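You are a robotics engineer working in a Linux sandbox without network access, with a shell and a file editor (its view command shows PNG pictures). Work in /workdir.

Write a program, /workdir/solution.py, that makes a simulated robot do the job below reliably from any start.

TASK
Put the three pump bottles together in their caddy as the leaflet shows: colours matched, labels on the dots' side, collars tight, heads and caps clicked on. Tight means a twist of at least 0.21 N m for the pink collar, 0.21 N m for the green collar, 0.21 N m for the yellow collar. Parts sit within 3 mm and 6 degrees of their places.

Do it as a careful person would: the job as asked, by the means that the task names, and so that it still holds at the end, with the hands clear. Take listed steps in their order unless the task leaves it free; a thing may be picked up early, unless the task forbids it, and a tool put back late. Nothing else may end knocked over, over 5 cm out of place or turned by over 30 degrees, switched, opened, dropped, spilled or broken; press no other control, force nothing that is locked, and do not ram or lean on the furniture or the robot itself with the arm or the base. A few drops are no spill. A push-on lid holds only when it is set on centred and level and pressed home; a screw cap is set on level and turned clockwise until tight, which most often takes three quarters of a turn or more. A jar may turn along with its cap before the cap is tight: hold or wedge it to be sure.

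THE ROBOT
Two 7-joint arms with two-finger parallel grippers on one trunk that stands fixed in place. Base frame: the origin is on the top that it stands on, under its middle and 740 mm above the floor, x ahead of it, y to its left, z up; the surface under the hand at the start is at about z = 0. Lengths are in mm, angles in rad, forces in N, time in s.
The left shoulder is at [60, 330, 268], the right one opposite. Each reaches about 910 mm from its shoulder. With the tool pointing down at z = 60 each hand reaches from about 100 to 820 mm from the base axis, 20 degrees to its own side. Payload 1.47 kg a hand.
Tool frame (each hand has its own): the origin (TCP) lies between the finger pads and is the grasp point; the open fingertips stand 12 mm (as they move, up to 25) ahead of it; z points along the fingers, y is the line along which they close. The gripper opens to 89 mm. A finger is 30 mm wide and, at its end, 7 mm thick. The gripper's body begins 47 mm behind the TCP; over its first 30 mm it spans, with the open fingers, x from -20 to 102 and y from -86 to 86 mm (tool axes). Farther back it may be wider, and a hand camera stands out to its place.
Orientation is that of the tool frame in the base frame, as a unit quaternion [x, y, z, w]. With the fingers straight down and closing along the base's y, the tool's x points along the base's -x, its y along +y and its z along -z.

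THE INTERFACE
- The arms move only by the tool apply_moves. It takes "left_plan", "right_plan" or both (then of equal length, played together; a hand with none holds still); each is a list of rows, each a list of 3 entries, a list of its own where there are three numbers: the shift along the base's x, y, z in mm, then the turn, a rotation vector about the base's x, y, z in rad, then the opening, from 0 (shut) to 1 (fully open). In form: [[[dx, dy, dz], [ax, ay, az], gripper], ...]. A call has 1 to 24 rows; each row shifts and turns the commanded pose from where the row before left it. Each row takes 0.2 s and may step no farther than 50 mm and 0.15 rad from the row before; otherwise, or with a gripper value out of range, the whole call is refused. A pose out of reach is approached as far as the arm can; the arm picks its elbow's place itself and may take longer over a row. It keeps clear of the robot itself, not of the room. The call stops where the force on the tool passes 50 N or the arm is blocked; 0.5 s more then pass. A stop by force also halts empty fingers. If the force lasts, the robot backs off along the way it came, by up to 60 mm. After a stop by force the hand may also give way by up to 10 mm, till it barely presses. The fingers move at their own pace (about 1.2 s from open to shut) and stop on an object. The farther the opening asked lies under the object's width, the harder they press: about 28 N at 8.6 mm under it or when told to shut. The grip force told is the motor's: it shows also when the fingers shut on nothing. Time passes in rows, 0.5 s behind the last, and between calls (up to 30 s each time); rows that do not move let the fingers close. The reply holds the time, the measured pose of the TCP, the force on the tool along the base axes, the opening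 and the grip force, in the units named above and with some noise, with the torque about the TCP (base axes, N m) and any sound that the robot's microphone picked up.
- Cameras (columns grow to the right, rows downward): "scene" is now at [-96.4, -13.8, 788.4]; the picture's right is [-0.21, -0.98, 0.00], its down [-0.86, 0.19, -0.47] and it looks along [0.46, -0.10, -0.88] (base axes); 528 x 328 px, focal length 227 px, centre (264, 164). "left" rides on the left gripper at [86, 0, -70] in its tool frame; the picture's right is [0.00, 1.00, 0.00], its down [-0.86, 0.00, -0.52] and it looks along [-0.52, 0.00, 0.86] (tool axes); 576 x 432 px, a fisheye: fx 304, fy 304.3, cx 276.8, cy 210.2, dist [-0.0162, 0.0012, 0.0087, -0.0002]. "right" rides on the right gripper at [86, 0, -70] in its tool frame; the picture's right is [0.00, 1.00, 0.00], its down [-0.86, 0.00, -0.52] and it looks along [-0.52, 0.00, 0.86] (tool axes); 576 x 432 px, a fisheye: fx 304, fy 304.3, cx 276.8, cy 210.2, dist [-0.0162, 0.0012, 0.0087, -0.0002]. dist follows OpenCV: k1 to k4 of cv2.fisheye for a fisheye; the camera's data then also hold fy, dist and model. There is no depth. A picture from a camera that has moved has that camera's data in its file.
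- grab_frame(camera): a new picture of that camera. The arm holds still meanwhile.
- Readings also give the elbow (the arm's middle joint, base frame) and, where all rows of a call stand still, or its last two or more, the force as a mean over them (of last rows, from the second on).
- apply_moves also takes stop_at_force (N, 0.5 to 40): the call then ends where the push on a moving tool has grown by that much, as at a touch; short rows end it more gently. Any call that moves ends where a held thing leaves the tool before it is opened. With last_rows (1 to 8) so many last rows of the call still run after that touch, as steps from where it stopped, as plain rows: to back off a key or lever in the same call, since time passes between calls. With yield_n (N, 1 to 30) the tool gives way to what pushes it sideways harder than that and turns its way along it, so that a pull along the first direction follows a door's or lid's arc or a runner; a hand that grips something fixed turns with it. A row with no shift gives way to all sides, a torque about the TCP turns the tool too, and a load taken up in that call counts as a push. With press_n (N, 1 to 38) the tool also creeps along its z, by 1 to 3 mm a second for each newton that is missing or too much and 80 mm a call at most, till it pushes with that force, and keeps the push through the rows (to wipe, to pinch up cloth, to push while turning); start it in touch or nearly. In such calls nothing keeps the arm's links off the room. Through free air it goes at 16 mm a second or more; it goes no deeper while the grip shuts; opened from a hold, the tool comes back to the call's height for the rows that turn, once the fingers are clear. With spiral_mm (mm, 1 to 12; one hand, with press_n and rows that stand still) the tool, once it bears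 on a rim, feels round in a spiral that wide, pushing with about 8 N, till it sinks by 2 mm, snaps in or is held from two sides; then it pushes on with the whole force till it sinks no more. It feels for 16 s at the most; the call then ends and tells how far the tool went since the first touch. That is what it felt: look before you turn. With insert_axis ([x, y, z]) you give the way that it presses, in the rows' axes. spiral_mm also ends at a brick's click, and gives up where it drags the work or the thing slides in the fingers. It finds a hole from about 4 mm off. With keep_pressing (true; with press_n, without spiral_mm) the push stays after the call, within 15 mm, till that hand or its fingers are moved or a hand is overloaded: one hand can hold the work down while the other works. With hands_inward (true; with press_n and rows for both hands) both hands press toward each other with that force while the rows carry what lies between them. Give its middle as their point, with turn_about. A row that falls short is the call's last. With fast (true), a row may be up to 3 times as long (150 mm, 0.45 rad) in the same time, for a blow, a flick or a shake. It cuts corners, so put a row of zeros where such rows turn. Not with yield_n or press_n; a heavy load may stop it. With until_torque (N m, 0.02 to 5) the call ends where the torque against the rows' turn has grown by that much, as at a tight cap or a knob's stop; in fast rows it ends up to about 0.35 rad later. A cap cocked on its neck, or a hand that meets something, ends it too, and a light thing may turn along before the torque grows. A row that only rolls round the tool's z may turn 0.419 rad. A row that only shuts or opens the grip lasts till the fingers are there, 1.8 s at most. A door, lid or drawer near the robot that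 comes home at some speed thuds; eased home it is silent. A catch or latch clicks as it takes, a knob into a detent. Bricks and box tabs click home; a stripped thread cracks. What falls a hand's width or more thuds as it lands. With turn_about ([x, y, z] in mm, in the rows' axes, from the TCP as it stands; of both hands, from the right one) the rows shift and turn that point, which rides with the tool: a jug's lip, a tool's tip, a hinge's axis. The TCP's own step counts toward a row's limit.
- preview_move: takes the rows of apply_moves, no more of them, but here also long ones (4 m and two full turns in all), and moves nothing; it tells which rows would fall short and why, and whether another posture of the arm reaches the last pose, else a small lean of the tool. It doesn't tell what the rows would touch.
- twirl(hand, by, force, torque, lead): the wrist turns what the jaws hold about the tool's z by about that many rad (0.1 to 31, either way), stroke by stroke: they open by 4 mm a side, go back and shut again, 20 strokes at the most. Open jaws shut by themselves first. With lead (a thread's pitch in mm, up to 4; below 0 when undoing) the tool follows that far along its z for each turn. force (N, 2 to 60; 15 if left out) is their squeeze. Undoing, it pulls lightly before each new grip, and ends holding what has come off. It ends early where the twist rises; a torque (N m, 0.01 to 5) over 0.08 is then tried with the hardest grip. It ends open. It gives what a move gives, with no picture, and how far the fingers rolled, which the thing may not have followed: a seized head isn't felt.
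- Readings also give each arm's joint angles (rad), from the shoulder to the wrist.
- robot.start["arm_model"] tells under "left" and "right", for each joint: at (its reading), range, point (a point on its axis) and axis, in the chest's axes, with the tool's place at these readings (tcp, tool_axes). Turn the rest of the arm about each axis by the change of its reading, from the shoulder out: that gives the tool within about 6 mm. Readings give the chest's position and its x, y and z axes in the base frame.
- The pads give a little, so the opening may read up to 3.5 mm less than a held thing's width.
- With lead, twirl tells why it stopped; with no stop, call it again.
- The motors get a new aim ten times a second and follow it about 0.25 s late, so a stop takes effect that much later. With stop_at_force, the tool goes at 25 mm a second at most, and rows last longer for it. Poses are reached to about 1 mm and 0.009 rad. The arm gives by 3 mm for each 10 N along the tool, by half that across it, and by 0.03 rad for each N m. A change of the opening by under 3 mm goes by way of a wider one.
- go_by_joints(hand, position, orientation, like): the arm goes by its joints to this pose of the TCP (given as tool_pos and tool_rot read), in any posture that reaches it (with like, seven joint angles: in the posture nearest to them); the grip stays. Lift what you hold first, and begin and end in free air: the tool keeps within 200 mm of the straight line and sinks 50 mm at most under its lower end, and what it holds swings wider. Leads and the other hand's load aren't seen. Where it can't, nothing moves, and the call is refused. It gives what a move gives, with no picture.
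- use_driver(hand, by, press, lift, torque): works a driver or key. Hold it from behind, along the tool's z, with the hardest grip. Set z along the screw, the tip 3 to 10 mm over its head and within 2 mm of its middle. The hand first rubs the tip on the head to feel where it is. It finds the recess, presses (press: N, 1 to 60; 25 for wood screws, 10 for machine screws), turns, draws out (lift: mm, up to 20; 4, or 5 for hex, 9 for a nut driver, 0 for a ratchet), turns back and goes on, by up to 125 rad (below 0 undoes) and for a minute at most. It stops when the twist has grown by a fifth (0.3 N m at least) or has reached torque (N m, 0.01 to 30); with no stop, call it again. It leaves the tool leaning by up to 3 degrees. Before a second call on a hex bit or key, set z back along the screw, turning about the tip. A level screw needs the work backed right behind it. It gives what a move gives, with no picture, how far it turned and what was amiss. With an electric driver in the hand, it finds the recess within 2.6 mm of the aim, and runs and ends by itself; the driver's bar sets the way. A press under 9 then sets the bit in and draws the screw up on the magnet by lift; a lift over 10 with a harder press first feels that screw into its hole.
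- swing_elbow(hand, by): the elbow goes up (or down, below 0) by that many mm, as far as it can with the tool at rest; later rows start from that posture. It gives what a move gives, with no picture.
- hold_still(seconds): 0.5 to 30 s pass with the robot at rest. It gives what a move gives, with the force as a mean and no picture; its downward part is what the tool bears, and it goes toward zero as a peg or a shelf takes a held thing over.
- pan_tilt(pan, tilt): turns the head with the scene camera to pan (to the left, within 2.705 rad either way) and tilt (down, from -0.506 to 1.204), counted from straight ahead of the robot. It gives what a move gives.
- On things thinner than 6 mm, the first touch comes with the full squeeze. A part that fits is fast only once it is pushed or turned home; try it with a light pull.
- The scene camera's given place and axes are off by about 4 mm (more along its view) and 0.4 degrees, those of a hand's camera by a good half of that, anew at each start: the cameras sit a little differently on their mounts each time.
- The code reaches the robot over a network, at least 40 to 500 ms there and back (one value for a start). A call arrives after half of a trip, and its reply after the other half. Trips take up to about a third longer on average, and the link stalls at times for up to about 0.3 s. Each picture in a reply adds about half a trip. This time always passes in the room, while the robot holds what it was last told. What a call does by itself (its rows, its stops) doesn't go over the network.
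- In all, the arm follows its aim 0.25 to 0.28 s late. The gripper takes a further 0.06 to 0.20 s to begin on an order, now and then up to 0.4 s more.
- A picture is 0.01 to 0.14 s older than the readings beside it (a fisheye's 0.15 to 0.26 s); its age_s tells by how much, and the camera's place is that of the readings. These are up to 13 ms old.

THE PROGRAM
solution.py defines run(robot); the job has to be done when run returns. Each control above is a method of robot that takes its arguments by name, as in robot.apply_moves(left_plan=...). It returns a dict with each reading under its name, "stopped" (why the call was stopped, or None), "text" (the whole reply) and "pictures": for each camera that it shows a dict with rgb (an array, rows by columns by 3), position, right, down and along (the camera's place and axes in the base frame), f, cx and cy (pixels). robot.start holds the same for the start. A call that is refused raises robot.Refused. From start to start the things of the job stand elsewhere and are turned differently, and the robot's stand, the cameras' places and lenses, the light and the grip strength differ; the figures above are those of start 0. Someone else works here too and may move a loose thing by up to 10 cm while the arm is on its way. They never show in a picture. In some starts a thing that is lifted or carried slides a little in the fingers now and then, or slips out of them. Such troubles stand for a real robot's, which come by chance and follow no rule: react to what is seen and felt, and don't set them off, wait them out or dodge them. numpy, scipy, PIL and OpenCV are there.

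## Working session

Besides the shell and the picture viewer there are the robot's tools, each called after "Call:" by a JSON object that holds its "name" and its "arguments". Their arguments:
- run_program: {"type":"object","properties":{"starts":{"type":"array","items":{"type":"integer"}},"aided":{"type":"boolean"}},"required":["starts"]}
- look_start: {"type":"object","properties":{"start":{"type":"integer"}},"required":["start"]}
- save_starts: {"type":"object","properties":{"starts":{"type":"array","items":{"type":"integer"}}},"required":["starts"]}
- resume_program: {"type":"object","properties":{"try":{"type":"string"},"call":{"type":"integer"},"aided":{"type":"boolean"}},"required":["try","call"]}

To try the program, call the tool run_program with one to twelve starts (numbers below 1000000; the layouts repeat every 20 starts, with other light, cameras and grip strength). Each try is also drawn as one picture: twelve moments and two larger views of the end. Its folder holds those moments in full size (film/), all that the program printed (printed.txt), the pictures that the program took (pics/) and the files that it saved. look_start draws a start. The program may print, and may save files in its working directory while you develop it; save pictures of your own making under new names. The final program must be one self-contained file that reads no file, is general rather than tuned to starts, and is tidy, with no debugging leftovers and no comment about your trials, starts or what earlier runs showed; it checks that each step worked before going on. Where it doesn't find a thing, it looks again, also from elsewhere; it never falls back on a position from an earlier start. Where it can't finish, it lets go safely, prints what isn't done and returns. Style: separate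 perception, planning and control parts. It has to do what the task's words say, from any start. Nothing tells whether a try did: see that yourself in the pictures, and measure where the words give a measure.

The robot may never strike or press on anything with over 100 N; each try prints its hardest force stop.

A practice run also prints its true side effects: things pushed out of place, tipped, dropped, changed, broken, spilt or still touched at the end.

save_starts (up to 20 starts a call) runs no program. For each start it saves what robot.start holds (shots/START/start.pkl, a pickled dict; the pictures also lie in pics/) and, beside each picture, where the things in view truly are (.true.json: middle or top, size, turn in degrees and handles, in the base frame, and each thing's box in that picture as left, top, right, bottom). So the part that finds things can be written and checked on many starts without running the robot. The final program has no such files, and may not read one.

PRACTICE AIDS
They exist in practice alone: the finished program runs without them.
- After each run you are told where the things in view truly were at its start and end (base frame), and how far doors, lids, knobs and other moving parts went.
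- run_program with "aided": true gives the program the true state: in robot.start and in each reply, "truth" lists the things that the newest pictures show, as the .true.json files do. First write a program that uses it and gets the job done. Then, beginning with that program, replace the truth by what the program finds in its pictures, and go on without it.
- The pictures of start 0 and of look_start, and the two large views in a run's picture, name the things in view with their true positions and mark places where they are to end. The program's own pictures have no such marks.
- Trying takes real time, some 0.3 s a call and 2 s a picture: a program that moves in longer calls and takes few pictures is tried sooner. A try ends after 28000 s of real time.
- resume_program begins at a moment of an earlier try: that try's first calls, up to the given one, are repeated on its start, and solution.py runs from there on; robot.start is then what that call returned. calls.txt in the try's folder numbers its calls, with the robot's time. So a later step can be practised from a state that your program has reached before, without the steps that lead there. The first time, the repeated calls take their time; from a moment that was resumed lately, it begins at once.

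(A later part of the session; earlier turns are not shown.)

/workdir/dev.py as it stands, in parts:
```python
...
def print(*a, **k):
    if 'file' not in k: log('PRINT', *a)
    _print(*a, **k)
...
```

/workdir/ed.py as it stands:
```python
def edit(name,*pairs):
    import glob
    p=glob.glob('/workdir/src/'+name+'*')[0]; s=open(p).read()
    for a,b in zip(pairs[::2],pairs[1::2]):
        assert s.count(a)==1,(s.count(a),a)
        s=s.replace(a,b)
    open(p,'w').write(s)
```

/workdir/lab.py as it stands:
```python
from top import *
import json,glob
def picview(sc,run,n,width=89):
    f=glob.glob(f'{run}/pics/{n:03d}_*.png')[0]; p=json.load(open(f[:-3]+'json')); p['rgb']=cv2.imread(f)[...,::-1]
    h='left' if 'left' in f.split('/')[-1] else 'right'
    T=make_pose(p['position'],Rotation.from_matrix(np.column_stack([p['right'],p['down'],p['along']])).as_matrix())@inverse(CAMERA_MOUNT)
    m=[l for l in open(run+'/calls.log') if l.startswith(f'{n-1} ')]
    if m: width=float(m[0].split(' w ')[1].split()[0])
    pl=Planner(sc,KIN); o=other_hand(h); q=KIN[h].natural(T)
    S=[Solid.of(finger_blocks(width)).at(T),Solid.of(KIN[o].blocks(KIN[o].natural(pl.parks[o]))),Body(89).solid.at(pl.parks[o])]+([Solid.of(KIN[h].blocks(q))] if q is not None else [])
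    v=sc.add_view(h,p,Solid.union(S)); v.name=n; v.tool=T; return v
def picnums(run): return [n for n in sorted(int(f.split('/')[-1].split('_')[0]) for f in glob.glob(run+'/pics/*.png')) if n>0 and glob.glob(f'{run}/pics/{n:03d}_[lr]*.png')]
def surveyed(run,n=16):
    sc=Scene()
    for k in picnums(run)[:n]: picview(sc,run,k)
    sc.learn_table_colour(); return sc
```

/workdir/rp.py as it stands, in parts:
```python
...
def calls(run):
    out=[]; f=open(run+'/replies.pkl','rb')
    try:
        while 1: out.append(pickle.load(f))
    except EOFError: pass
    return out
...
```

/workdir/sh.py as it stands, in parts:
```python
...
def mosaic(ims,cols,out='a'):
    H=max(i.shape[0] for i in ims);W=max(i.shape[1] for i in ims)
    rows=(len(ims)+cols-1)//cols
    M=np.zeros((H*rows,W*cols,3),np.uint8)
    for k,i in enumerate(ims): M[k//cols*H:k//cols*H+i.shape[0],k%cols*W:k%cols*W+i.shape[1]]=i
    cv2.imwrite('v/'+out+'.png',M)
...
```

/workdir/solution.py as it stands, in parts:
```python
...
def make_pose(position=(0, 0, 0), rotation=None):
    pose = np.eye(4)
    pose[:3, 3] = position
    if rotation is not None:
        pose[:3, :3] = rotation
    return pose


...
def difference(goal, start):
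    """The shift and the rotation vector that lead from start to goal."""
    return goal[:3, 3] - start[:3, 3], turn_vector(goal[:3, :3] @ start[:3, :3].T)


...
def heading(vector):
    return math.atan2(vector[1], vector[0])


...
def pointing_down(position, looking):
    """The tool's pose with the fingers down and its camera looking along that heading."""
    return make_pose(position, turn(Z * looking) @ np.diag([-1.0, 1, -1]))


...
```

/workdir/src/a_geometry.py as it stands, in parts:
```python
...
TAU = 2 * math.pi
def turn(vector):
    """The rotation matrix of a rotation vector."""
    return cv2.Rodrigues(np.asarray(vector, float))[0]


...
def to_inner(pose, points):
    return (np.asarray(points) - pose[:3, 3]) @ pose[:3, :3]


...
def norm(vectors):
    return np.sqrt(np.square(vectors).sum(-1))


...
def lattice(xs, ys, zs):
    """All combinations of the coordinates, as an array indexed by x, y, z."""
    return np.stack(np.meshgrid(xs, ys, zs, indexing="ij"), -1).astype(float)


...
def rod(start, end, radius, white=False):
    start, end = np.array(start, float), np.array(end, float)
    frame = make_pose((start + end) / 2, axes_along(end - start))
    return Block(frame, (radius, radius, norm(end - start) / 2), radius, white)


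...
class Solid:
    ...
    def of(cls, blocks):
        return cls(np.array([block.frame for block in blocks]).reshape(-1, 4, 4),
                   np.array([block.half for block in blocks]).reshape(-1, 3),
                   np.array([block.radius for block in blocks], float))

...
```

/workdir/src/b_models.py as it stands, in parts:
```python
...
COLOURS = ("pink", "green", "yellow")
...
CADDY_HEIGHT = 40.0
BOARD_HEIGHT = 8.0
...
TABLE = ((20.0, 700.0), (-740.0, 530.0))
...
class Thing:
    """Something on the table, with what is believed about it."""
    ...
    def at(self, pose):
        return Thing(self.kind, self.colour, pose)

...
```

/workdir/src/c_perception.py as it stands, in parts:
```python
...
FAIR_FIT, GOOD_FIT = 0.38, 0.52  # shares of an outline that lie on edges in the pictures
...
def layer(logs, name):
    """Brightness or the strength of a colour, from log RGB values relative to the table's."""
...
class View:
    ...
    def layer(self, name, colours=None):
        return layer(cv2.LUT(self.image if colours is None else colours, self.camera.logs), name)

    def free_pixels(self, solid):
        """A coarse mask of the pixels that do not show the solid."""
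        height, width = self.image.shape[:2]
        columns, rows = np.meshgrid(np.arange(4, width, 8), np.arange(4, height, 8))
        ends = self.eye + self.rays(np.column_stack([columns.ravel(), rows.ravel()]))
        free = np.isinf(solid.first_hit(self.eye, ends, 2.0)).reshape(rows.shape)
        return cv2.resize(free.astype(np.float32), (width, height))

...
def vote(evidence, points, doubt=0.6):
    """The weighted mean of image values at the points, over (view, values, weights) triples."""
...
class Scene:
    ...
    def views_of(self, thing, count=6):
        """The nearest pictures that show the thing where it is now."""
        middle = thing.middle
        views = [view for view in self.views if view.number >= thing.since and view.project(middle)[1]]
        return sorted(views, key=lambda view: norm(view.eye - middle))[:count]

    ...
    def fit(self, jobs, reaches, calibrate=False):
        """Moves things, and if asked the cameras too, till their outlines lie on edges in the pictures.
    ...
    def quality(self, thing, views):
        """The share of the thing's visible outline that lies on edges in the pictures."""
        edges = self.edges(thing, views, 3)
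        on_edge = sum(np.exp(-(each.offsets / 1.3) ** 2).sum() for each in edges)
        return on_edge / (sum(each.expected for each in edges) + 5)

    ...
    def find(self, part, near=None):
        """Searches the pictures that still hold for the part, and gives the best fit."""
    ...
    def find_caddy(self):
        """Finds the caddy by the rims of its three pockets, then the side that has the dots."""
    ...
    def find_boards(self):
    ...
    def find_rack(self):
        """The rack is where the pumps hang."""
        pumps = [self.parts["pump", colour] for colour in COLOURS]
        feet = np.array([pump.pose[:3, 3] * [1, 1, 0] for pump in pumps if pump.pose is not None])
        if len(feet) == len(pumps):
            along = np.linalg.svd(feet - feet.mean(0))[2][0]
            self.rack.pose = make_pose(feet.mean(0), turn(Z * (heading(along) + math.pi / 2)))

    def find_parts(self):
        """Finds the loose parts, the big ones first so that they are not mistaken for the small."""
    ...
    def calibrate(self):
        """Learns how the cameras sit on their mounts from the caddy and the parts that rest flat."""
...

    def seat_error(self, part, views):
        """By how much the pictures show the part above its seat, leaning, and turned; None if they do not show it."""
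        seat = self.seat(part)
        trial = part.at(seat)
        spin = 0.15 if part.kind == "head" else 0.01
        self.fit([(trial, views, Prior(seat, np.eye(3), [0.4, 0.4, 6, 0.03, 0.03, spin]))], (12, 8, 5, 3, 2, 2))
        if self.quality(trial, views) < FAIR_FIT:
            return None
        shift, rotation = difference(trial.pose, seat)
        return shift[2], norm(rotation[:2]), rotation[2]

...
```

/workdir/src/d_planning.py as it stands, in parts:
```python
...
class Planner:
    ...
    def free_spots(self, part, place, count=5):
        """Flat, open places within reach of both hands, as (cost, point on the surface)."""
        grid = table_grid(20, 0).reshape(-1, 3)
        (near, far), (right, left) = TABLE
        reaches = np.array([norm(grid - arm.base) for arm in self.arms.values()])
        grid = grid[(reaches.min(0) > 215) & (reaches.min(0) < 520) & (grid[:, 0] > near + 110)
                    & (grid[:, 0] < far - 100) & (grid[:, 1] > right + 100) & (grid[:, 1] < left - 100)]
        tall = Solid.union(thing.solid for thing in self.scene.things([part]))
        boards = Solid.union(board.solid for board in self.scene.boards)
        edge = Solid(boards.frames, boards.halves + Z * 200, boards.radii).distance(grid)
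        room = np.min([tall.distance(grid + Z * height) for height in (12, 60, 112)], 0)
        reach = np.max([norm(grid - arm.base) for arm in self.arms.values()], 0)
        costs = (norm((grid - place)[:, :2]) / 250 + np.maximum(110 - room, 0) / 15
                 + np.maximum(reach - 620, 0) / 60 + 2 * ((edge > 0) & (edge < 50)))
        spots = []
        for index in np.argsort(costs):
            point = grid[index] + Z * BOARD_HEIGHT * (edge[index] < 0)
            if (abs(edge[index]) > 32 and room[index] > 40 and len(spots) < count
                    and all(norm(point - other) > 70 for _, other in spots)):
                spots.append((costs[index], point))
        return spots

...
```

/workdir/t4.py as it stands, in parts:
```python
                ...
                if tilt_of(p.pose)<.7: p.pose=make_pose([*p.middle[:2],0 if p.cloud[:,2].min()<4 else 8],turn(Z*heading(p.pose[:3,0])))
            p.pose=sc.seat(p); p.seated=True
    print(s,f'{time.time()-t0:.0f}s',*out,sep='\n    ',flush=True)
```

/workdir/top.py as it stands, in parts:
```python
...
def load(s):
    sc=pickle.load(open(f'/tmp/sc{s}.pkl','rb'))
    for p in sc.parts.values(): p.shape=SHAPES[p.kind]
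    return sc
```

View /workdir/v/a.png

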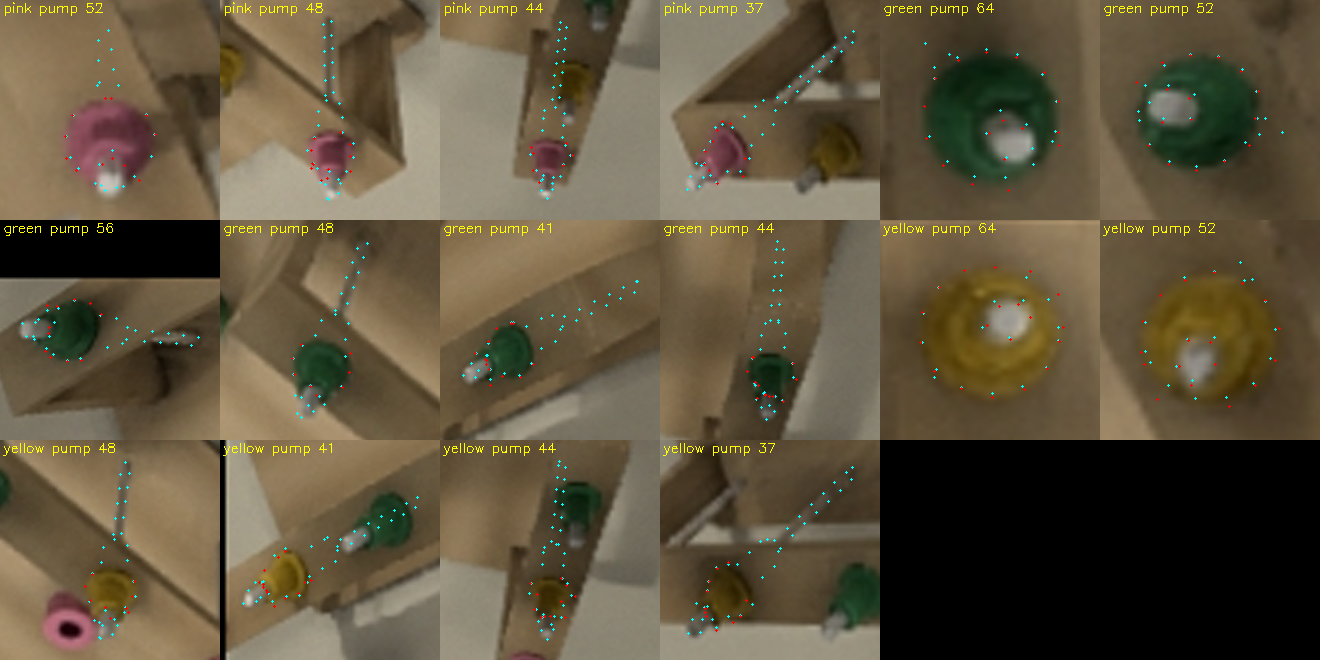

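```bash
cd /workdir && for s in 100 101 102 103 104 106 107; do grep -E -A1 "seat_error" runs/013_start$s/log.txt | grep -v "^--" | paste - - | sed -E "s/[0-9]+s #[0-9]+ //g; s/^/$s /; s/seat_error//; s/install//; s/seated=True//" ; done | grep -E "head|cap|collar|None" | cut -c1-120; grep -B4 -A2 -m2 "shut to 22" runs/013_start102/log.txt | cut -c1-140; grep -h -B14 "install yellow head" runs/013_start101/log.txt | cut -c1-150
```

```text
100  [ 0.3  0.5 -0. ] 	 pink collar  err[ 0.1 -1.5 -1.3] tilt 0+0
100  [-0.2  0.7 -0. ] 	 yellow collar  err[ 0.2  1.2 -1.4] tilt 0+0
100  [ 1.8  2.2 -0.5] 	 pink head  err[ 1.2  0.1 -1.4] tilt 1-1 yaw-0
100  [1.3 1.8 2.7] 	 yellow head  err[ 0.7  0.5 -1.5] tilt 1-1 yaw-2
100  [-2.2  3.6  0. ] 	 pink cap  err[ 1.1 -0.3 -1.3] tilt 0+0
101  None 	 pink pump  err[ 0.4  0.  -0.9] tilt 0+0
101  [0.1 0.6 0.1] 	 pink collar  err[-0.5 -0.7 -0.7] tilt 0+0
101  [ 0.3  0.4 -0. ] 	 yellow collar  err[ 0.7 -1.1 -0.5] tilt 0+0
101  [-0.2  2.9 -0.7] 	 pink head  err[ 0.5 -0.1 -0.8] tilt 1-1 yaw-0
101  [-0.   1.  -2.5] 	 yellow head  err[ 1.1 -1.1 -0.6] tilt 1-1 yaw+9
101  [-0.3  1.7  0.1] 	 pink cap  err[ 1.7 -0.9 -0.8] tilt 0+1
102  [0.5 1.5 0.1] 	 pink collar  err[-1.3 -0.2 -0.5] tilt 0+0
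103  [0.9 1.  0. ] 	 pink collar  err[-0.1  1.  -0.8] tilt 0+0
103  None 	 yellow collar  err[ 0.2 -0.7 -0.9] tilt 0+0
104  [-0.2  0.9 -0. ] 	 pink collar  err[ 0.1 -0.6 -0.3] tilt 0+0
104  [ 1.1  1.2 -7.1] 	 pink head  err[ 0.4 -0.1 -0.2] tilt 2-2 yaw+1
106  [0.1 1.5 0. ] 	 pink collar  err[ 0.1 -0.5 -0.1] tilt 0+0
106  None 	 yellow collar  err[ 0.  -0.5 -0.5] tilt 0+0
106  [ 1.3  1.3 -1. ] 	 pink head  err[ 0.7  0.  -1.3] tilt 2-2 yaw+0
106  [ 0.8  0.1 -0.3] 	 yellow head  err[ 1.  -0.9 -0.4] tilt 5-5
106  [-0.5  1.2 -0.1] 	 pink cap  err[ 1.  -1.4 -0.5] tilt 0+0
106  [ 0.2  2.  -0.1] 	 yellow cap  err[ 1.  -1.7 -0.4] tilt 0+0
107  [0.6 0.9 0. ] 	 yellow collar  err[-0.5  1.9 -0.9] tilt 0+0
107  [ 0.3  0.3 -0. ] 	 green collar  err[-1.5  0.6 -0.9] tilt 0+0
107  [ 1.9  0.6 -1.3] 	 yellow head  err[-0.2  0.5 -1. ] tilt 1-1 yaw+2
107  [-0.8  0.8 -0. ] 	 yellow cap  err[-0.   0.3 -1. ] tilt 0+0
1176s #530 install pink collar seated=True err[-1.3 -0.2 -0.5] tilt 0+0
 
1189s #538 update pink head q0.78 lead1.39 since0 err[-0.2  0.4 -0.5] tilt 0+0 yaw-1 
1189s #538 grasp pink head right tilt7>8 open42 (4s cpu)
1217s #548 PRINT pink head: the fingers shut to 22.0 mm
1222s #554 update pink head q0.60 lead1.27 since0 err[-0.3 -1.7 -0.6] tilt 0+0 yaw+4 (4s cpu)
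1222s #554 grasp pink head right tilt7>8 open43 (5s cpu)
1251s #564 PRINT pink head: the fingers shut to 22.7 mm
1256s #570 update pink head q0.47 lead1.15 since0 err[-1.3 -2.7 -0.6] tilt 0+0 yaw+2 (4s cpu)
1272s #578 update pink head q0.50 lead1.31 since0 err[-1.5 -0.3 -0.5] tilt 0+0 yaw+2 (4s cpu)
1484s #697 update yellow head q0.69 lead1.32 since0 err[ 0.9  0.  -0.6] tilt 0+0 yaw+1 
1484s #697 grasp yellow head right tilt0>seat open31 
1506s #707 pick w16.7 err[-0.1 -1.  -0.4] tilt 0+0 yaw+1 
1512s #711 fit_hold v141 slid=False d[-0.6  0.2  0.2] [ 0.   0.  -0.8] err[ 1.2 -0.5 -0.1] tilt 0+0 yaw+2 
1515s #714 fit_hold v142 slid=False d[-0.1 -0.1  0.3] [-0.1 -0.2 -7. ] err[ 1.2 -0.7 -0.6] tilt 0+1 yaw+9 
1515s #714   follow caddy q0.57 d[ 0.3 -0. ] err[ 0.5 -0.6 -0.7] tilt 0+0 yaw+0
1515s #714   follow yellow bottle q0.83 d[-0.2  0.1] err[ 1.1 -0.8 -0.3] tilt 0+1 yaw-0
1515s #714   follow yellow pump q0.69 d[ 0.3 -1. ] err[ 1.4 -0.6  0.2] tilt 0+0
1521s #718   feel 4.0 touch h6.1 off [0.3 1.4] 
1524s #719   feel 12.0 free h-0.2 off [1.  1.1] snap
1528s #723   follow caddy q0.64 d[-0.4 -0. ] err[ 0.1 -0.6 -0.7] tilt 0+0 yaw+0
1528s #723   follow yellow bottle q0.77 d[0.4 0.4] err[ 1.2 -0.4 -0.2] tilt 0+1 yaw-0
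1528s #723   follow yellow pump q0.00 d[0. 0.] err[ 1.5 -1.2  0.3] tilt 0+0
1528s #723 seat_error [-0.   1.  -2.5] 
1528s #723 install yellow head seated=True err[ 1.1 -1.1 -0.6] tilt 1-1 yaw+9
```

```bash
cd /workdir && grep -h -B16 "install yellow head" runs/013_start106/log.txt | cut -c1-150; n=$(grep "install yellow head" runs/013_start106/log.txt | sed -E 's/.*#([0-9]+) .*/\1/'); awk -v n=$n '$1>=n-20 && $1<=n' runs/013_start106/calls.log | cut -c1-230; grep -h "yellow.*head\|yellow pump " runs/013_start106/printed.txt | head -3
```

```text
 (7s cpu)
1018s #526 update yellow head q0.79 lead1.46 since0 err[ 0.3  0.1 -0.7] tilt 0+0 yaw+0 
1018s #526 grasp yellow head right tilt0>seat open31 
1032s #533 pick w16.7 err[-0.1  0.  -0. ] tilt 0+0 yaw+1 
1038s #537 fit_hold v126 slid=True d[-1.1 -0.   1.4] [ 0.  -6.3  0.2] err[-0.8  0.2 -1.2] tilt 0+6 yaw+1 
1041s #540 fit_hold v127 slid=False d[ 0.  0. -0.] [-0.   0.   0.2] err[-0.4  0.1 -1.3] tilt 0+6 yaw+1 
1041s #540   follow caddy q0.67 d[ 0.1 -0. ] err[-0.1 -0.2 -0.4] tilt 0+0 yaw+0
1041s #540   follow yellow bottle q0.76 d[ 0.7 -0.1] err[ 0.6 -0.7  0.1] tilt 0+0 yaw+1
1041s #540   follow yellow pump q0.71 d[0.6 0.1] err[ 0.2 -0.4  0.5] tilt 0+0
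1046s #543   feel 4.0 touch h5.1 off [0.3 0.5] 
1048s #544   feel 12.0 free h0.9 off [1.3 0.1] 
1050s #545   feel 12.0 free h-1.5 off [0.9 0.4] snap
1054s #549   follow caddy q0.66 d[0.  0.2] err[-0.  -0.  -0.4] tilt 0+0 yaw+0
1054s #549   follow yellow bottle q0.64 d[-0.3  0.2] err[ 0.3 -0.4  0.1] tilt 0+0 yaw+1
1054s #549   follow yellow pump q0.00 d[0. 0.] err[ 0.9 -1.1  0.5] tilt 0+0
1054s #549 seat_error [ 0.8  0.1 -0.3] 
1054s #549 install yellow head seated=True err[ 1.  -0.9 -0.4] tilt 5-5
530 1028.2 apply r 8x[ -0.4  -0.2 -36.9] {'stop_at_force': 7.0} [273.3, -83.5, 30.1] y1.51 t0.00 F [0.2, -0.5, 0.5] M [0.0, 0.01, -0.01] w 30.8 {'hardest press of base, trunk or arm so far': '116 N', 'stops so far': '14, the harde
531 1029.3 apply r 2x[ 0.4 -0.1 -2. ]  [273.2, -83.5, 28.0] y1.51 t0.01 F [0.0, 0.0, -0.5] M [0.02, 0.01, -0.04] w 30.8 {'hardest press of base, trunk or arm so far': '116 N', 'stops so far': '14, the hardest at 50 N'} 
532 1030.6 apply r 1x[0. 0. 0.]  [273.2, -83.5, 28.0] y1.51 t0.01 F [1.1, -0.1, -0.1] M [-0.04, 0.0, 0.02] w 16.7 {'hardest press of base, trunk or arm so far': '116 N', 'stops so far': '14, the hardest at 50 N'} 
533 1031.5 apply r 1x[ 0.  0. 35.]  [273.3, -83.6, 63.6] y1.51 t0.01 F [-0.3, -0.3, 0.8] M [0.02, -0.01, 0.03] w 16.7 {'hardest press of base, trunk or arm so far': '116 N', 'stops so far': '14, the hardest at 50 N'} held [-2.5 -0
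534 1035.8 apply r 18x[120.9  11.5 128.1]  [394.9, -71.6, 191.1] y-3.53 t0.01 F [0.2, -0.3, -0.4] M [0.0, 0.02, 0.04] w 16.7 {'hardest press of base, trunk or arm so far': '116 N', 'stops so far': '14, the hardest at 50 N'} held [
535 1037.3 apply r 4x[-55.9  23.1   0. ]  [338.2, -48.5, 191.4] y-3.53 t0.00 F [0.3, -0.9, 0.1] M [0.01, 0.01, -0.02] w 16.7 {'hardest press of base, trunk or arm so far': '116 N', 'stops so far': '14, the hardest at 50 N'} held [
536 1038.2 apply r 1x[0. 0. 0.]  [338.6, -48.5, 191.4] y-3.53 t0.00 F [0.7, 0.4, 0.1] M [-0.02, 0.01, -0.02] w 16.7 {'hardest press of base, trunk or arm so far': '116 N', 'stops so far': '14, the hardest at 50 N'} held [-2.5  0.5
538 1039.8 apply r 3x[ 56.4 -22.5  -0.4]  [394.8, -71.2, 191.2] y-3.53 t0.00 F [0.1, 0.2, -0.8] M [0.03, -0.01, -0.05] w 16.7 {'hardest press of base, trunk or arm so far': '116 N', 'stops so far': '14, the hardest at 50 N'} held 
539 1040.6 apply r 1x[0. 0. 0.]  [394.5, -71.1, 191.2] y-3.53 t0.00 F [0.4, -0.2, 0.6] M [0.03, 0.0, 0.02] w 16.7 {'hardest press of base, trunk or arm so far': '116 N', 'stops so far': '14, the hardest at 50 N'} held [-2.8  0.  2
541 1041.8 apply r 1x[-0.4 -0.4  0. ]  [394.2, -71.4, 191.0] y-3.51 t0.10 F [0.7, -0.6, 0.2] M [0.04, 0.01, -0.02] w 16.7 {'hardest press of base, trunk or arm so far': '116 N', 'stops so far': '14, the hardest at 50 N'} held [-2.
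542 1043.3 apply r 4x[ -0.1  -0.1 -15.1] {'stop_at_force': 4.0} [394.2, -71.7, 176.0] y-3.51 t0.11 F [0.2, -0.1, -0.4] M [-0.01, 0.04, -0.02] w 16.7 {'hardest press of base, trunk or arm so far': '116 N', 'stops so far': '14, the 
543 1045.8 apply r 9x[-0.1  0.2 -8.4] {'stop_at_force': 4.0} [394.4, -71.0, 170.9] y-3.51 t0.11 F [-0.5, -0.7, 0.1] M [0.03, 0.05, -0.01] w 16.7 {'stopped': 'stopped in row 9 (right hand): FORCE', 'hardest press of base, trunk or 
544 1048.5 apply r 10x[-0.3 -0.5 -9.5] {'stop_at_force': 12.0} [395.4, -71.4, 166.7] y-3.51 t0.10 F [-2.7, 0.4, 7.6] M [0.0, 0.0, 0.01] w 16.7 {'hardest press of base, trunk or arm so far': '116 N', 'stops so far': '14, the hardes
545 1050.4 apply r 6x[-1.3 -0.1 -5.3] {'stop_at_force': 12.0} [395.0, -71.1, 164.3] y-3.51 t0.10 F [-2.5, -0.4, 13.5] M [-0.05, 0.04, 0.0] w 16.7 {'heard': 'snap', 'hardest press of base, trunk or arm so far': '116 N', 'stops so f
546 1052.1 apply r 1x[0. 0. 0.]  [394.6, -71.3, 164.3] y-3.51 t0.10 F [-0.6, 0.1, -0.1] M [-0.03, 0.03, 0.01] w 31.1 {'hardest press of base, trunk or arm so far': '116 N', 'stops so far': '14, the hardest at 50 N'} held [-5.  -0.
547 1053.2 apply r 2x[-3.6  1.4 39.8]  [389.3, -71.2, 195.9] y-3.51 t0.10 F [0.0, -0.1, 0.1] M [0.02, 0.0, 0.01] w 31.1 {'hardest press of base, trunk or arm so far': '116 N', 'stops so far': '14, the hardest at 50 N'} 
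548 1054.1 apply r 1x[0. 0. 0.]  [389.6, -71.2, 195.6] y-3.51 t0.10 F [0.8, 0.4, 0.2] M [-0.01, 0.0, -0.02] w 31.1 {'hardest press of base, trunk or arm so far': '116 N', 'stops so far': '14, the hardest at 50 N'} 
```

```bash
cd /workdir && cat > slides.py <<'E'
import re,sys,glob,numpy as np
for d in sorted(glob.glob(sys.argv[1]+'*')):
    prev=None
    names={int(m[1]):m[2] for m in re.finditer(r'#(\d+) grasp (\w+ \w+)',open(d+'/log.txt').read())}
    for l in open(d+'/calls.log'):
        m=re.search(r'held \[(.*?)\] (\d+)',l)
        if not m: prev=None; continue
        p=np.array(m[1].split(),float); n=int(l.split()[0]); t=int(m[2]); w=float(l.split(' w ')[1].split()[0]); tt=float(re.search(r' t(\d\.\d\d)',l)[1])
        if prev is None: first=n
        if prev is not None and 'stop_at' not in l and 'twirl' not in l and w<prev[2]+5 and (np.linalg.norm(p-prev[0])>2.2 or abs(t-prev[1])>2 and tt<.02):
            print(d[-3:],n,f'+{n-first}',names[max(k for k in names if k<n)],prev[0],prev[1],'->',p,t,'w',w,re.search(r'\d+x\[.*?\]',l)[0])
        prev=(p,t,w)
E
python3 slides.py runs/013_; python3 slides.py runs/012_; grep -h "slid=True" runs/01[23]_*/log.txt | cut -c1-140
```

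```text
100 132 +1 green bottle [ 5.9 -0.3 22.8] 0 -> [ 4.8 -0.  27.4] 1 w 46.0 24x[-249.5 -200.9   57.3]
100 799 +1 yellow cap [ 0.9 -0.8 28.2] 0 -> [-42.9 125.4 204.2] 89 w 0.0 21x[-143.3 -409.6  138.5]
102 507 +1 pink collar [ 0.2 -0.1 17.4] 0 -> [-0.3 -0.1 15.2] 0 w 30.0 21x[-136.4  439.7  129.9]
103 138 +1 green bottle [-0.2  0.7 23.9] 0 -> [-0.6  0.6 34.9] 3 w 45.8 24x[ -18.3 -442.1   90. ]
106 98 +1 pink bottle [ 2.1  0.3 23.3] 0 -> [ 2.9 -0.6 28.2] 0 w 46.0 21x[ 263.9 -347.6   26.3]
100 234 +1 yellow bottle [ 0.  -0.2 22.9] 0 -> [-16.7 -71.9 159.8] 78 w 0.0 17x[-122.5 -218.4   17.4]
239s #136 fit_hold v35 slid=True d[-1.9  0.3  4.8] [-0.1 -1.  -0.1] err[ 0.9 -0.9 -0.1] tilt 1-0 yaw+1 
2008s #983 fit_hold v193 slid=True d[-5.9  0.4 -8.3] [-0.   1.6  0.1] err[ 3.2  1.4 -4.3] tilt 84+4 
1066s #510 fit_hold v97 slid=True d[-0.8 -0.1 -2.5] [-0.   0.5  0. ] err[-1.3  0.9  0. ] tilt 0+0 
275s #142 fit_hold v33 slid=True d[-0.8  0.1 11.7] [-0.2 -2.  -0. ] err[-0.4 -0.5  0.2] tilt 3-1 yaw-0 
175s #101 fit_hold v27 slid=True d[1.1 0.3 4. ] [-0.2 -0.4  0. ] err[ 0.4 -0.5  1.1] tilt 0+0 yaw+0 
945s #477 fit_hold v116 slid=True d[ 2.  -0.1  2.2] [-3.   3.7 23.7] err[ 1.3 -1.9 -2. ] tilt 2+1 yaw+1 
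1038s #537 fit_hold v126 slid=True d[-1.1 -0.   1.4] [ 0.  -6.3  0.2] err[-0.8  0.2 -1.2] tilt 0+6 yaw+1 
```

```bash
cd /workdir && grep -h screw_on runs/013_start100/log.txt | head -2 | cut -c1-400; cat > w1.py <<'E'
from top import *
ims=[]
for s,w in ((101,745),(105,645),(119,745),(112,745)):
    sc=load(s)
    for g in (lattice([w],np.arange(-400,-1500,-4.),np.arange(400,-500,-4.))[0].swapaxes(0,1), lattice(np.arange(900,-400,-6.),np.arange(1000,-1200,-6.),[0])[:,:,0]):
        out=np.zeros(g.shape)
        for c in range(3):
            out[...,c]=vote([(v,v.image[...,2-c].astype(float),v.free_pixels(v.robot_solid)) for v in sc.views[:16]],g,0.01)
        im=np.clip(out*1.5,0,255).astype(np.uint8)
        if len(ims)%2==0:
            for y in range(-400,-1500,-100): cv2.line(im,(int((-400-y)/4),95),(int((-400-y)/4),105),(0,255,0))
        else:
            for x in range(-300,900,100): cv2.line(im,(0,int((900-x)/6)),(10+10*(x==0),int((900-x)/6)),(0,255,0))
        cv2.putText(im,f'{s}',(30,12),0,.45,(0,255,255)); ims.append(im)
mosaic(ims,4)
E
python3 w1.py
```

```text
724s #393 screw_on True {'name': 'pink collar', 'centre': [419.0, -32.0, 112.0], 'size': [31.0, 31.0, 18.0], 'yaw': -18.0, 'tilt': 0, 'foot_top_z': [103.0, 121.0]} 
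1061s #527 screw_on True {'name': 'yellow collar', 'centre': [269.0, -37.0, 112.0], 'size': [31.0, 31.0, 18.0], 'yaw': 21.0, 'tilt': 0, 'foot_top_z': [103.0, 121.0]} 
```

View /workdir/v/a.png

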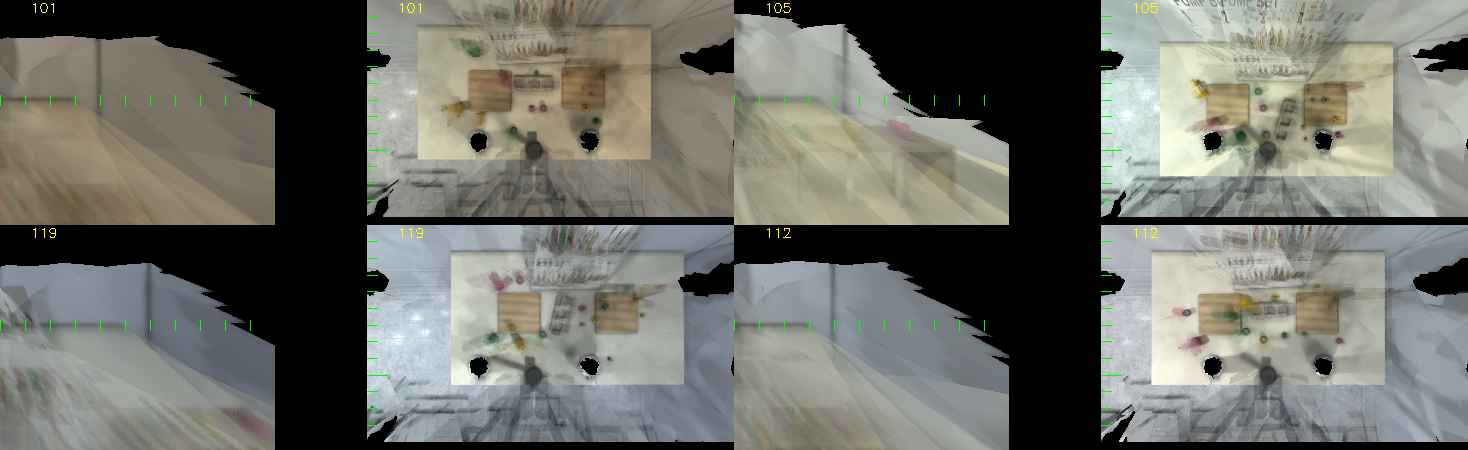

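```bash
cd /workdir && grep -E "^(719|72[0-3]) " runs/013_start101/calls.log | cut -c1-120; cat > x3.py <<'E'

def run(robot):
    r=robot.start
    def show(tag,r):
        print(tag,r['right_tool_pos'],r['right_wrist_force'],r['right_moment'],r['right_grip_width'],r.get('stopped'),r.get('heard'),[(t['name'][7:],t['centre'],t['yaw'],t['tilt']) for t in r['truth'] if t['name'] in('yellow pump head','yellow pump','yellow collar')])
    def mv(tag,d=(0,0,0),a=(0,0,0),g=31,n=1,**k):
        r=robot.apply_moves(right_plan=[[(np.array(d)/n).tolist(),(np.array(a)/n).tolist(),g/89]]*n,**k); show(tag,r); return r
    r=mv('start')
    T=make_pose(r['right_tool_pos'],Rotation.from_quat(r['right_tool_rot']).as_matrix())
    c=[t for t in r['truth'] if t['name']=='yellow pump'][0]['centre']
    G=pointing_down([c[0],c[1],T[2,3]],heading(T[:3,1])-math.pi/2); s,a=difference(G,T)
    r=mv('centre',s,a,n=2)
    r=mv('down',(0,0,164.5-r['right_tool_pos'][2]),n=8,stop_at_force=5)
    mv('grip',g=0)
    mv('turn',a=(0,0,0.16),g=0,n=4,until_torque=0.1)
    mv('open')
    mv('grip',g=0)
    mv('press',g=0,n=5,press_n=10)
    mv('open')
    mv('up',(0,0,40))
E
cat src/[a-f]_*.py x3.py > solution.py
```

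```text
719 1524.3 apply r 11x[ -0.3  -1.4 -10.7] {'stop_at_force': 12.0} [395.6, -74.6, 165.3] y-0.14 t0.01 F [-1.4, -1.8, 8.2]
720 1525.9 apply r 1x[0. 0. 0.]  [395.4, -74.7, 165.2] y-0.14 t0.01 F [0.2, 0.1, -0.1] M [0.0, 0.05, -0.02] w 30.9  held
721 1527.3 apply r 2x[-0.1  0.  40.1]  [394.1, -76.0, 201.7] y-0.14 t0.01 F [0.4, 0.7, 0.0] M [0.03, 0.05, -0.01] w 30.9
722 1528.3 apply r 1x[0. 0. 0.]  [393.9, -76.0, 201.2] y-0.13 t0.01 F [0.1, 1.0, 0.2] M [0.0, 0.04, -0.01] w 30.9  
```

Call:
{"name": "resume_program", "arguments": {"try": "013_start106", "call": 549, "aided": true}}

```text
start 106: the program ran to its end; ended at 1069 s after 10 calls; force stops 4, the hardest at 50 N; side effects: pressed on wally- with the arm or base; picture: runs/017_start106/film.png
truly, at the start (base frame, mm): bottle caddy middle [423.0, -2.0, 20.0], turned -111.0 degrees; pink bottle middle [185.0, 419.0, 53.0], turned -143.0 degrees; pink pump middle [435.0, -364.0, 83.0], turned -98.0 degrees; green bottle middle [556.0, 367.0, 23.0], turned -4.0 degrees; green pump middle [454.0, -226.0, 83.0], turned -98.0 degrees; yellow bottle middle [385.0, 232.0, 61.0], turned -29.0 degrees; yellow pump middle [444.0, -295.0, 83.0], turned -98.0 degrees; pink collar middle [525.0, -285.0, 9.0], turned -96.0 degrees; pink pump head middle [575.0, -258.0, 8.0], turned -107.0 degrees; pink travel cap middle [251.0, 206.0, 40.0], turned -42.0 degrees; green collar middle [376.0, -470.0, 9.0], turned 171.0 degrees; green pump head middle [279.0, -416.0, 8.0], turned -5.0 degrees; green travel cap middle [395.0, 349.0, 40.0], turned 1.0 degrees; yellow collar middle [243.0, 21.0, 9.0], turned 83.0 degrees; yellow pump head middle [274.0, -81.0, 8.0], turned 176.0 degrees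; yellow travel cap middle [416.0, 475.0, 19.0], turned -98.0 degrees
truly, at the end (base frame, mm): bottle caddy middle [423.0, -2.0, 20.0], turned -112.0 degrees; pink bottle middle [450.0, 68.0, 63.0], turned -110.0 degrees; pink pump middle [450.0, 68.0, 82.0], turned -94.0 degrees; green bottle middle [556.0, 367.0, 23.0], turned -4.0 degrees; green pump middle [453.0, -226.0, 83.0], turned -98.0 degrees; yellow bottle middle [395.0, -72.0, 63.0], turned -110.0 degrees; yellow pump middle [395.0, -71.0, 82.0], turned -86.0 degrees; pink collar middle [450.0, 68.0, 112.0], turned -100.0 degrees; pink pump head middle [447.0, 69.0, 145.0], turned -112.0 degrees; pink travel cap middle [251.0, 206.0, 40.0], turned -42.0 degrees; green collar middle [376.0, -470.0, 9.0], turned 171.0 degrees; green pump head middle [279.0, -416.0, 8.0], turned -5.0 degrees; green travel cap middle [395.0, 349.0, 40.0], turned 1.0 degrees; yellow collar middle [395.0, -72.0, 112.0], turned 73.0 degrees; yellow pump head middle [392.0, -71.0, 144.0], turned -103.0 degrees; yellow travel cap middle [416.0, 475.0, 19.0], turned -98.0 degrees
start [389.6, -71.3, 195.5] [0.9, 0.1, 0.4] [0.01, 0.01, -0.02] 30.7 None None [('pump', [395.0, -71.0, 82.0], -88.0, 0), ('collar', [395.0, -72.0, 112.0], 71.0, 0), ('pump head', [392.0, -70.0, 144.0], -112.0, 5)]
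centre [395.3, -71.0, 196.4] [0.1, -0.4, -0.2] [-0.04, 0.0, 0.01] 30.7 None None [('pump', [395.0, -71.0, 82.0], -88.0, 0), ('collar', [395.0, -72.0, 112.0], 71.0, 0), ('pump head', [392.0, -70.0, 144.0], -112.0, 5)]
down [395.3, -71.0, 164.2] [-0.9, -0.9, 0.5] [-0.02, 0.0, 0.0] 30.7 None None [('pump', [395.0, -71.0, 82.0], -88.0, 0), ('collar', [395.0, -72.0, 112.0], 71.0, 0), ('pump head', [392.0, -70.0, 144.0], -112.0, 5)]
grip [395.3, -71.0, 164.5] [-0.3, -0.7, 1.4] [0.01, 0.01, -0.04] 17.1 None None [('pump', [395.0, -71.0, 83.0], -88.0, 0), ('collar', [395.0, -71.0, 113.0], 71.0, 0), ('pump head', [392.0, -70.0, 144.0], -112.0, 5)]
turn [395.1, -71.0, 164.5] [0.1, 0.7, -0.2] [-0.01, 0.02, -0.03] 17.1 None None [('pump', [395.0, -71.0, 83.0], -85.0, 0), ('collar', [395.0, -71.0, 112.0], 73.0, 0), ('pump head', [392.0, -70.0, 144.0], -103.0, 5)]
open [395.1, -71.1, 164.5] [0.2, 0.4, -0.7] [0.0, -0.03, -0.02] 30.7 None None [('pump', [395.0, -71.0, 82.0], -85.0, 0), ('collar', [395.0, -72.0, 112.0], 73.0, 0), ('pump head', [392.0, -71.0, 144.0], -103.0, 5)]
grip [395.1, -71.1, 164.5] [-0.2, -0.1, 0.4] [-0.02, 0.01, 0.01] 16.5 None None [('pump', [395.0, -71.0, 83.0], -85.0, 0), ('collar', [395.0, -71.0, 112.0], 73.0, 0), ('pump head', [392.0, -70.0, 144.0], -103.0, 5)]
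press [396.5, -70.0, 164.6] [-3.3, -1.3, 10.5] [-0.06, 0.05, -0.02] 16.5 None None [('pump', [396.0, -71.0, 83.0], -86.0, 1), ('collar', [396.0, -71.0, 113.0], 73.0, 1), ('pump head', [393.0, -69.0, 144.0], -103.0, 5)]
open [396.3, -70.2, 164.5] [-0.7, 0.9, 0.4] [0.01, 0.02, 0.0] 31.0 None None [('pump', [395.0, -71.0, 82.0], -86.0, 0), ('collar', [395.0, -72.0, 112.0], 73.0, 0), ('pump head', [392.0, -71.0, 144.0], -103.0, 5)]
up [394.7, -71.5, 199.5] [-0.6, -0.8, -0.4] [0.04, -0.08, 0.02] 31.0 None None [('pump', [395.0, -71.0, 82.0], -86.0, 0), ('collar', [395.0, -72.0, 112.0], 73.0, 0), ('pump head', [392.0, -71.0, 144.0], -103.0, 5)]
```

```bash
cd /workdir && cp -r src /workdir/src_013 && python3 - <<'E'
from ed import edit
edit('b_',
'TABLE = ((20.0, 700.0), (-740.0, 530.0))\n',
'''RACK_PITCH = 70.0
TABLE_SIZE = np.array([800.0, 1400.0])
SIDE_WALL_GAP = 90.0  # from the table's right edge; the back wall stands at its far edge
''',
'''        return links + [rod(self.base, self.base + Z * 14, 64)]''',
'''        return links + [rod(self.base, self.base + Z * 14, 64)]

    def foot_room(self):
        """The room round the arm's foot that the robot keeps its hands out of."""
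        tiers = [(0, 0, 14, 67), (18, 14, 24, 58), (18, 24, 95, 67), (0, 95, 330, 76)]
        return [rod(self.base + [ahead, 0, bottom], self.base + [ahead, 0, top], radius)
                for ahead, bottom, top, radius in tiers]

    def room(self, joints):
        """The room round the whole arm that the robot keeps the other arm out of."""
        spine = self.spine(joints)
        links = [rod(start, end, 100) for start, end in zip(spine[1:], spine[2:])]
        return self.foot_room() + [rod(self.base + Z * 195, self.base + Z * 340, 133)] + links''')
edit('c_',
'''def table_grid(step, z):
    (near, far), (right, left) = TABLE
    return lattice(np.arange(near, far, step), np.arange(right, left, step), [z])[:, :, 0]


''','',
'''        self.caddy = Thing("caddy")
''','''        self.table = np.array([[-50.0, -700.0], [630.0, 500.0]])  # opposite corners, cautious till measured
        self.caddy = Thing("caddy")
''',
'''    def things(self, without=()):''','''    def table_grid(self, step, z, margin=10.0):
        (near, right), (far, left) = self.table + [[margin], [-margin]]
        return lattice(np.arange(near, far, step), np.arange(right, left, step), [z])[:, :, 0]

    def things(self, without=()):''',
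'grid = table_grid(4, height)','grid = self.table_grid(4, height)',
'grid = table_grid(12, 0)','grid = self.table_grid(12, 0)',
'grid = table_grid(2.5, CADDY_HEIGHT)','grid = self.table_grid(2.5, CADDY_HEIGHT, 60)',
'grid = table_grid(5, BOARD_HEIGHT)','grid = self.table_grid(5, BOARD_HEIGHT)',
'''    def find_leaflet(self):''','''    def find_table(self):
        """Finds the table's edges, which also tell where the walls are."""
        grid = lattice(np.arange(-260, 860, 4), np.arange(-1060, 860, 4), [0])[:, :, 0]
        evidence = [(view, view.layer("luma"), view.free_pixels(view.robot_solid)) for view in self.views]
        luma = vote(evidence, grid, 0.01)
        corner = grid[0, 0, :2].copy()
        for axis, cells in enumerate((TABLE_SIZE // 4).astype(int)):
            slopes = ndimage.gaussian_filter1d(luma, 1, axis, order=1)
            steps = abs(np.clip(slopes, -0.08, 0.08).mean(1 - axis))
            corner[axis] += 4 * np.argmax(steps[:-cells] + steps[cells:])
        self.table = np.array([corner, corner + TABLE_SIZE])

    def find_leaflet(self):''',
'''        """The rack is where the pumps hang."""
        pumps = [self.parts["pump", colour] for colour in COLOURS]
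        feet = np.array([pump.pose[:3, 3] * [1, 1, 0] for pump in pumps if pump.pose is not None])
        if len(feet) == len(pumps):
            along = np.linalg.svd(feet - feet.mean(0))[2][0]
            self.rack.pose = make_pose(feet.mean(0), turn(Z * (heading(along) + math.pi / 2)))
''','''        """The rack is where the pumps hang in a row; two of them are enough to tell."""
        fits = [self.find(self.parts["pump", colour]) for colour in COLOURS]
        feet = [fit.pose[:3, 3] * [1, 1, 0] for fit in fits if fit.quality > NO_MATCH]
        options = []
        for first, second in itertools.permutations(feet, 2):
            for pitches in (1, 2):
                if abs(norm(second - first) - pitches * RACK_PITCH) < 7:
                    pose = make_pose(first + (second - first) / pitches, turn(Z * (heading(second - first) + TAU / 4)))
                    rack = self.rack.at(pose)
                    filled = (norm(np.array(feet) - pose[:3, 3]) < RACK_PITCH + 7).sum()
                    options.append((filled + pitches / 20 + self.quality(rack, self.views_of(rack)), pose))
        self.rack.pose = max(options, key=lambda option: option[0], default=(0, None))[1]
''',
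'''                    self.find(part, part.last_place)
            if kind == "pump" and self.rack.pose is None:
                self.find_rack()
''','''                    self.find(part, part.last_place)
''',
'FAIR_FIT, GOOD_FIT = 0.38, 0.52  #','NO_MATCH, FAIR_FIT, GOOD_FIT = 0.22, 0.38, 0.52  #',
)
E
cat > w7.py <<'E'
from lab import *
for run in sorted(glob.glob('runs/013_*')):
    t=time.time(); sc=surveyed(run); sc.find_table(); q=sc.find_caddy(); sc.calibrate(); sc.find_leaflet(); sc.find_boards(); sc.find_rack(); t1=time.time()
    print(run[-3:],sc.table.ravel(),'caddy %.2f'%q,sc.caddy.pose[:2,3],'leaflet',sc.table[1,0]-sc.leaflet.pose[0,3],'rack',[(to_inner(b.pose,sc.rack.pose[:3,3])[:2],np.degrees(difference(sc.rack.pose,b.pose)[1][2]).round(1)) for b in sc.boards if b.pose[1,3]<-100],'%.0fs'%(t1-t))
    if run[-3:] in('102','107'):
        sc.find_parts(); pickle.dump(sc,open(f'/tmp/sc{run[-3:]}.pkl','wb'))
for s in STARTS:
    sc=load(s); vs=sc.views; sc.views=vs[:16]; sc.find_table(); sc.views=vs; print(s,sc.table.ravel(),sc.table[1,0]-sc.leaflet.pose[0,3]); pickle.dump(sc,open(f'/tmp/sc{s}.pkl','wb'))
E
sed -i 's/table_grid(20, 0)/self.scene.table_grid(20, 0, 110)/' src/d_planning.py; python3 w7.py
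```

```text
100 [ -44. -796.  756.  604.] caddy 0.45 [345.11 -34.16] leaflet 236.16168185488425 rack [(array([89.01, -1.09]), np.float64(-0.1))] 9s
101 [ -60. -696.  740.  704.] caddy 0.55 [395.6   -0.67] leaflet 221.30898109704833 rack [(array([89.02, -3.24]), np.float64(-0.3))] 9s
102 [-148. -700.  652.  700.] caddy 0.51 [304.47   9.71] leaflet 237.00009117992403 rack [(array([88.18, -1.42]), np.float64(-0.7))] 9s
103 [ -96. -852.  704.  548.] caddy 0.60 [ 317.76 -127.99] leaflet 237.67855662233137 rack [(array([87.36, -4.05]), np.float64(-0.2))] 8s
104 [ -60. -700.  740.  700.] caddy 0.47 [350.39 -21.17] leaflet 226.84475476700266 rack [(array([89.13, -2.53]), np.float64(179.6))] 8s
105 [-148. -752.  652.  648.] caddy 0.70 [ 182.83 -104.94] leaflet 237.65895957165566 rack [(array([88.18, -1.33]), np.float64(-0.4))] 8s
106 [ -56. -700.  744.  700.] caddy 0.72 [423.38  -2.2 ] leaflet 222.9057813193573 rack [(array([88.89, -2.36]), np.float64(179.9))] 9s
107 [ -60. -752.  740.  648.] caddy 0.53 [359.74 -32.7 ] leaflet 227.21295669367873 rack [(array([89.45, -1.28]), np.float64(-0.3))] 8s
100 [ -56. -800.  744.  600.] 223.79549326004258
101 [ -56. -700.  744.  700.] 225.1184052106977
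103 [-104. -848.  696.  552.] 228.8243006967681
104 [ -56. -700.  744.  700.] 229.85329087089792
105 [-156. -748.  644.  652.] 229.87367934769298
106 [ -56. -700.  744.  700.] 222.54630697407742
110 [-108. -852.  692.  548.] 230.64292290727536
111 [-108. -852.  692.  548.] 215.69613672488816
112 [ -60. -700.  740.  700.] 218.85181484847726
113 [-108. -800.  692.  600.] 217.4470773966613
117 [-108. -748.  692.  652.] 217.88320031738328
119 [ -60. -900.  740.  500.] 228.74292753332685
```

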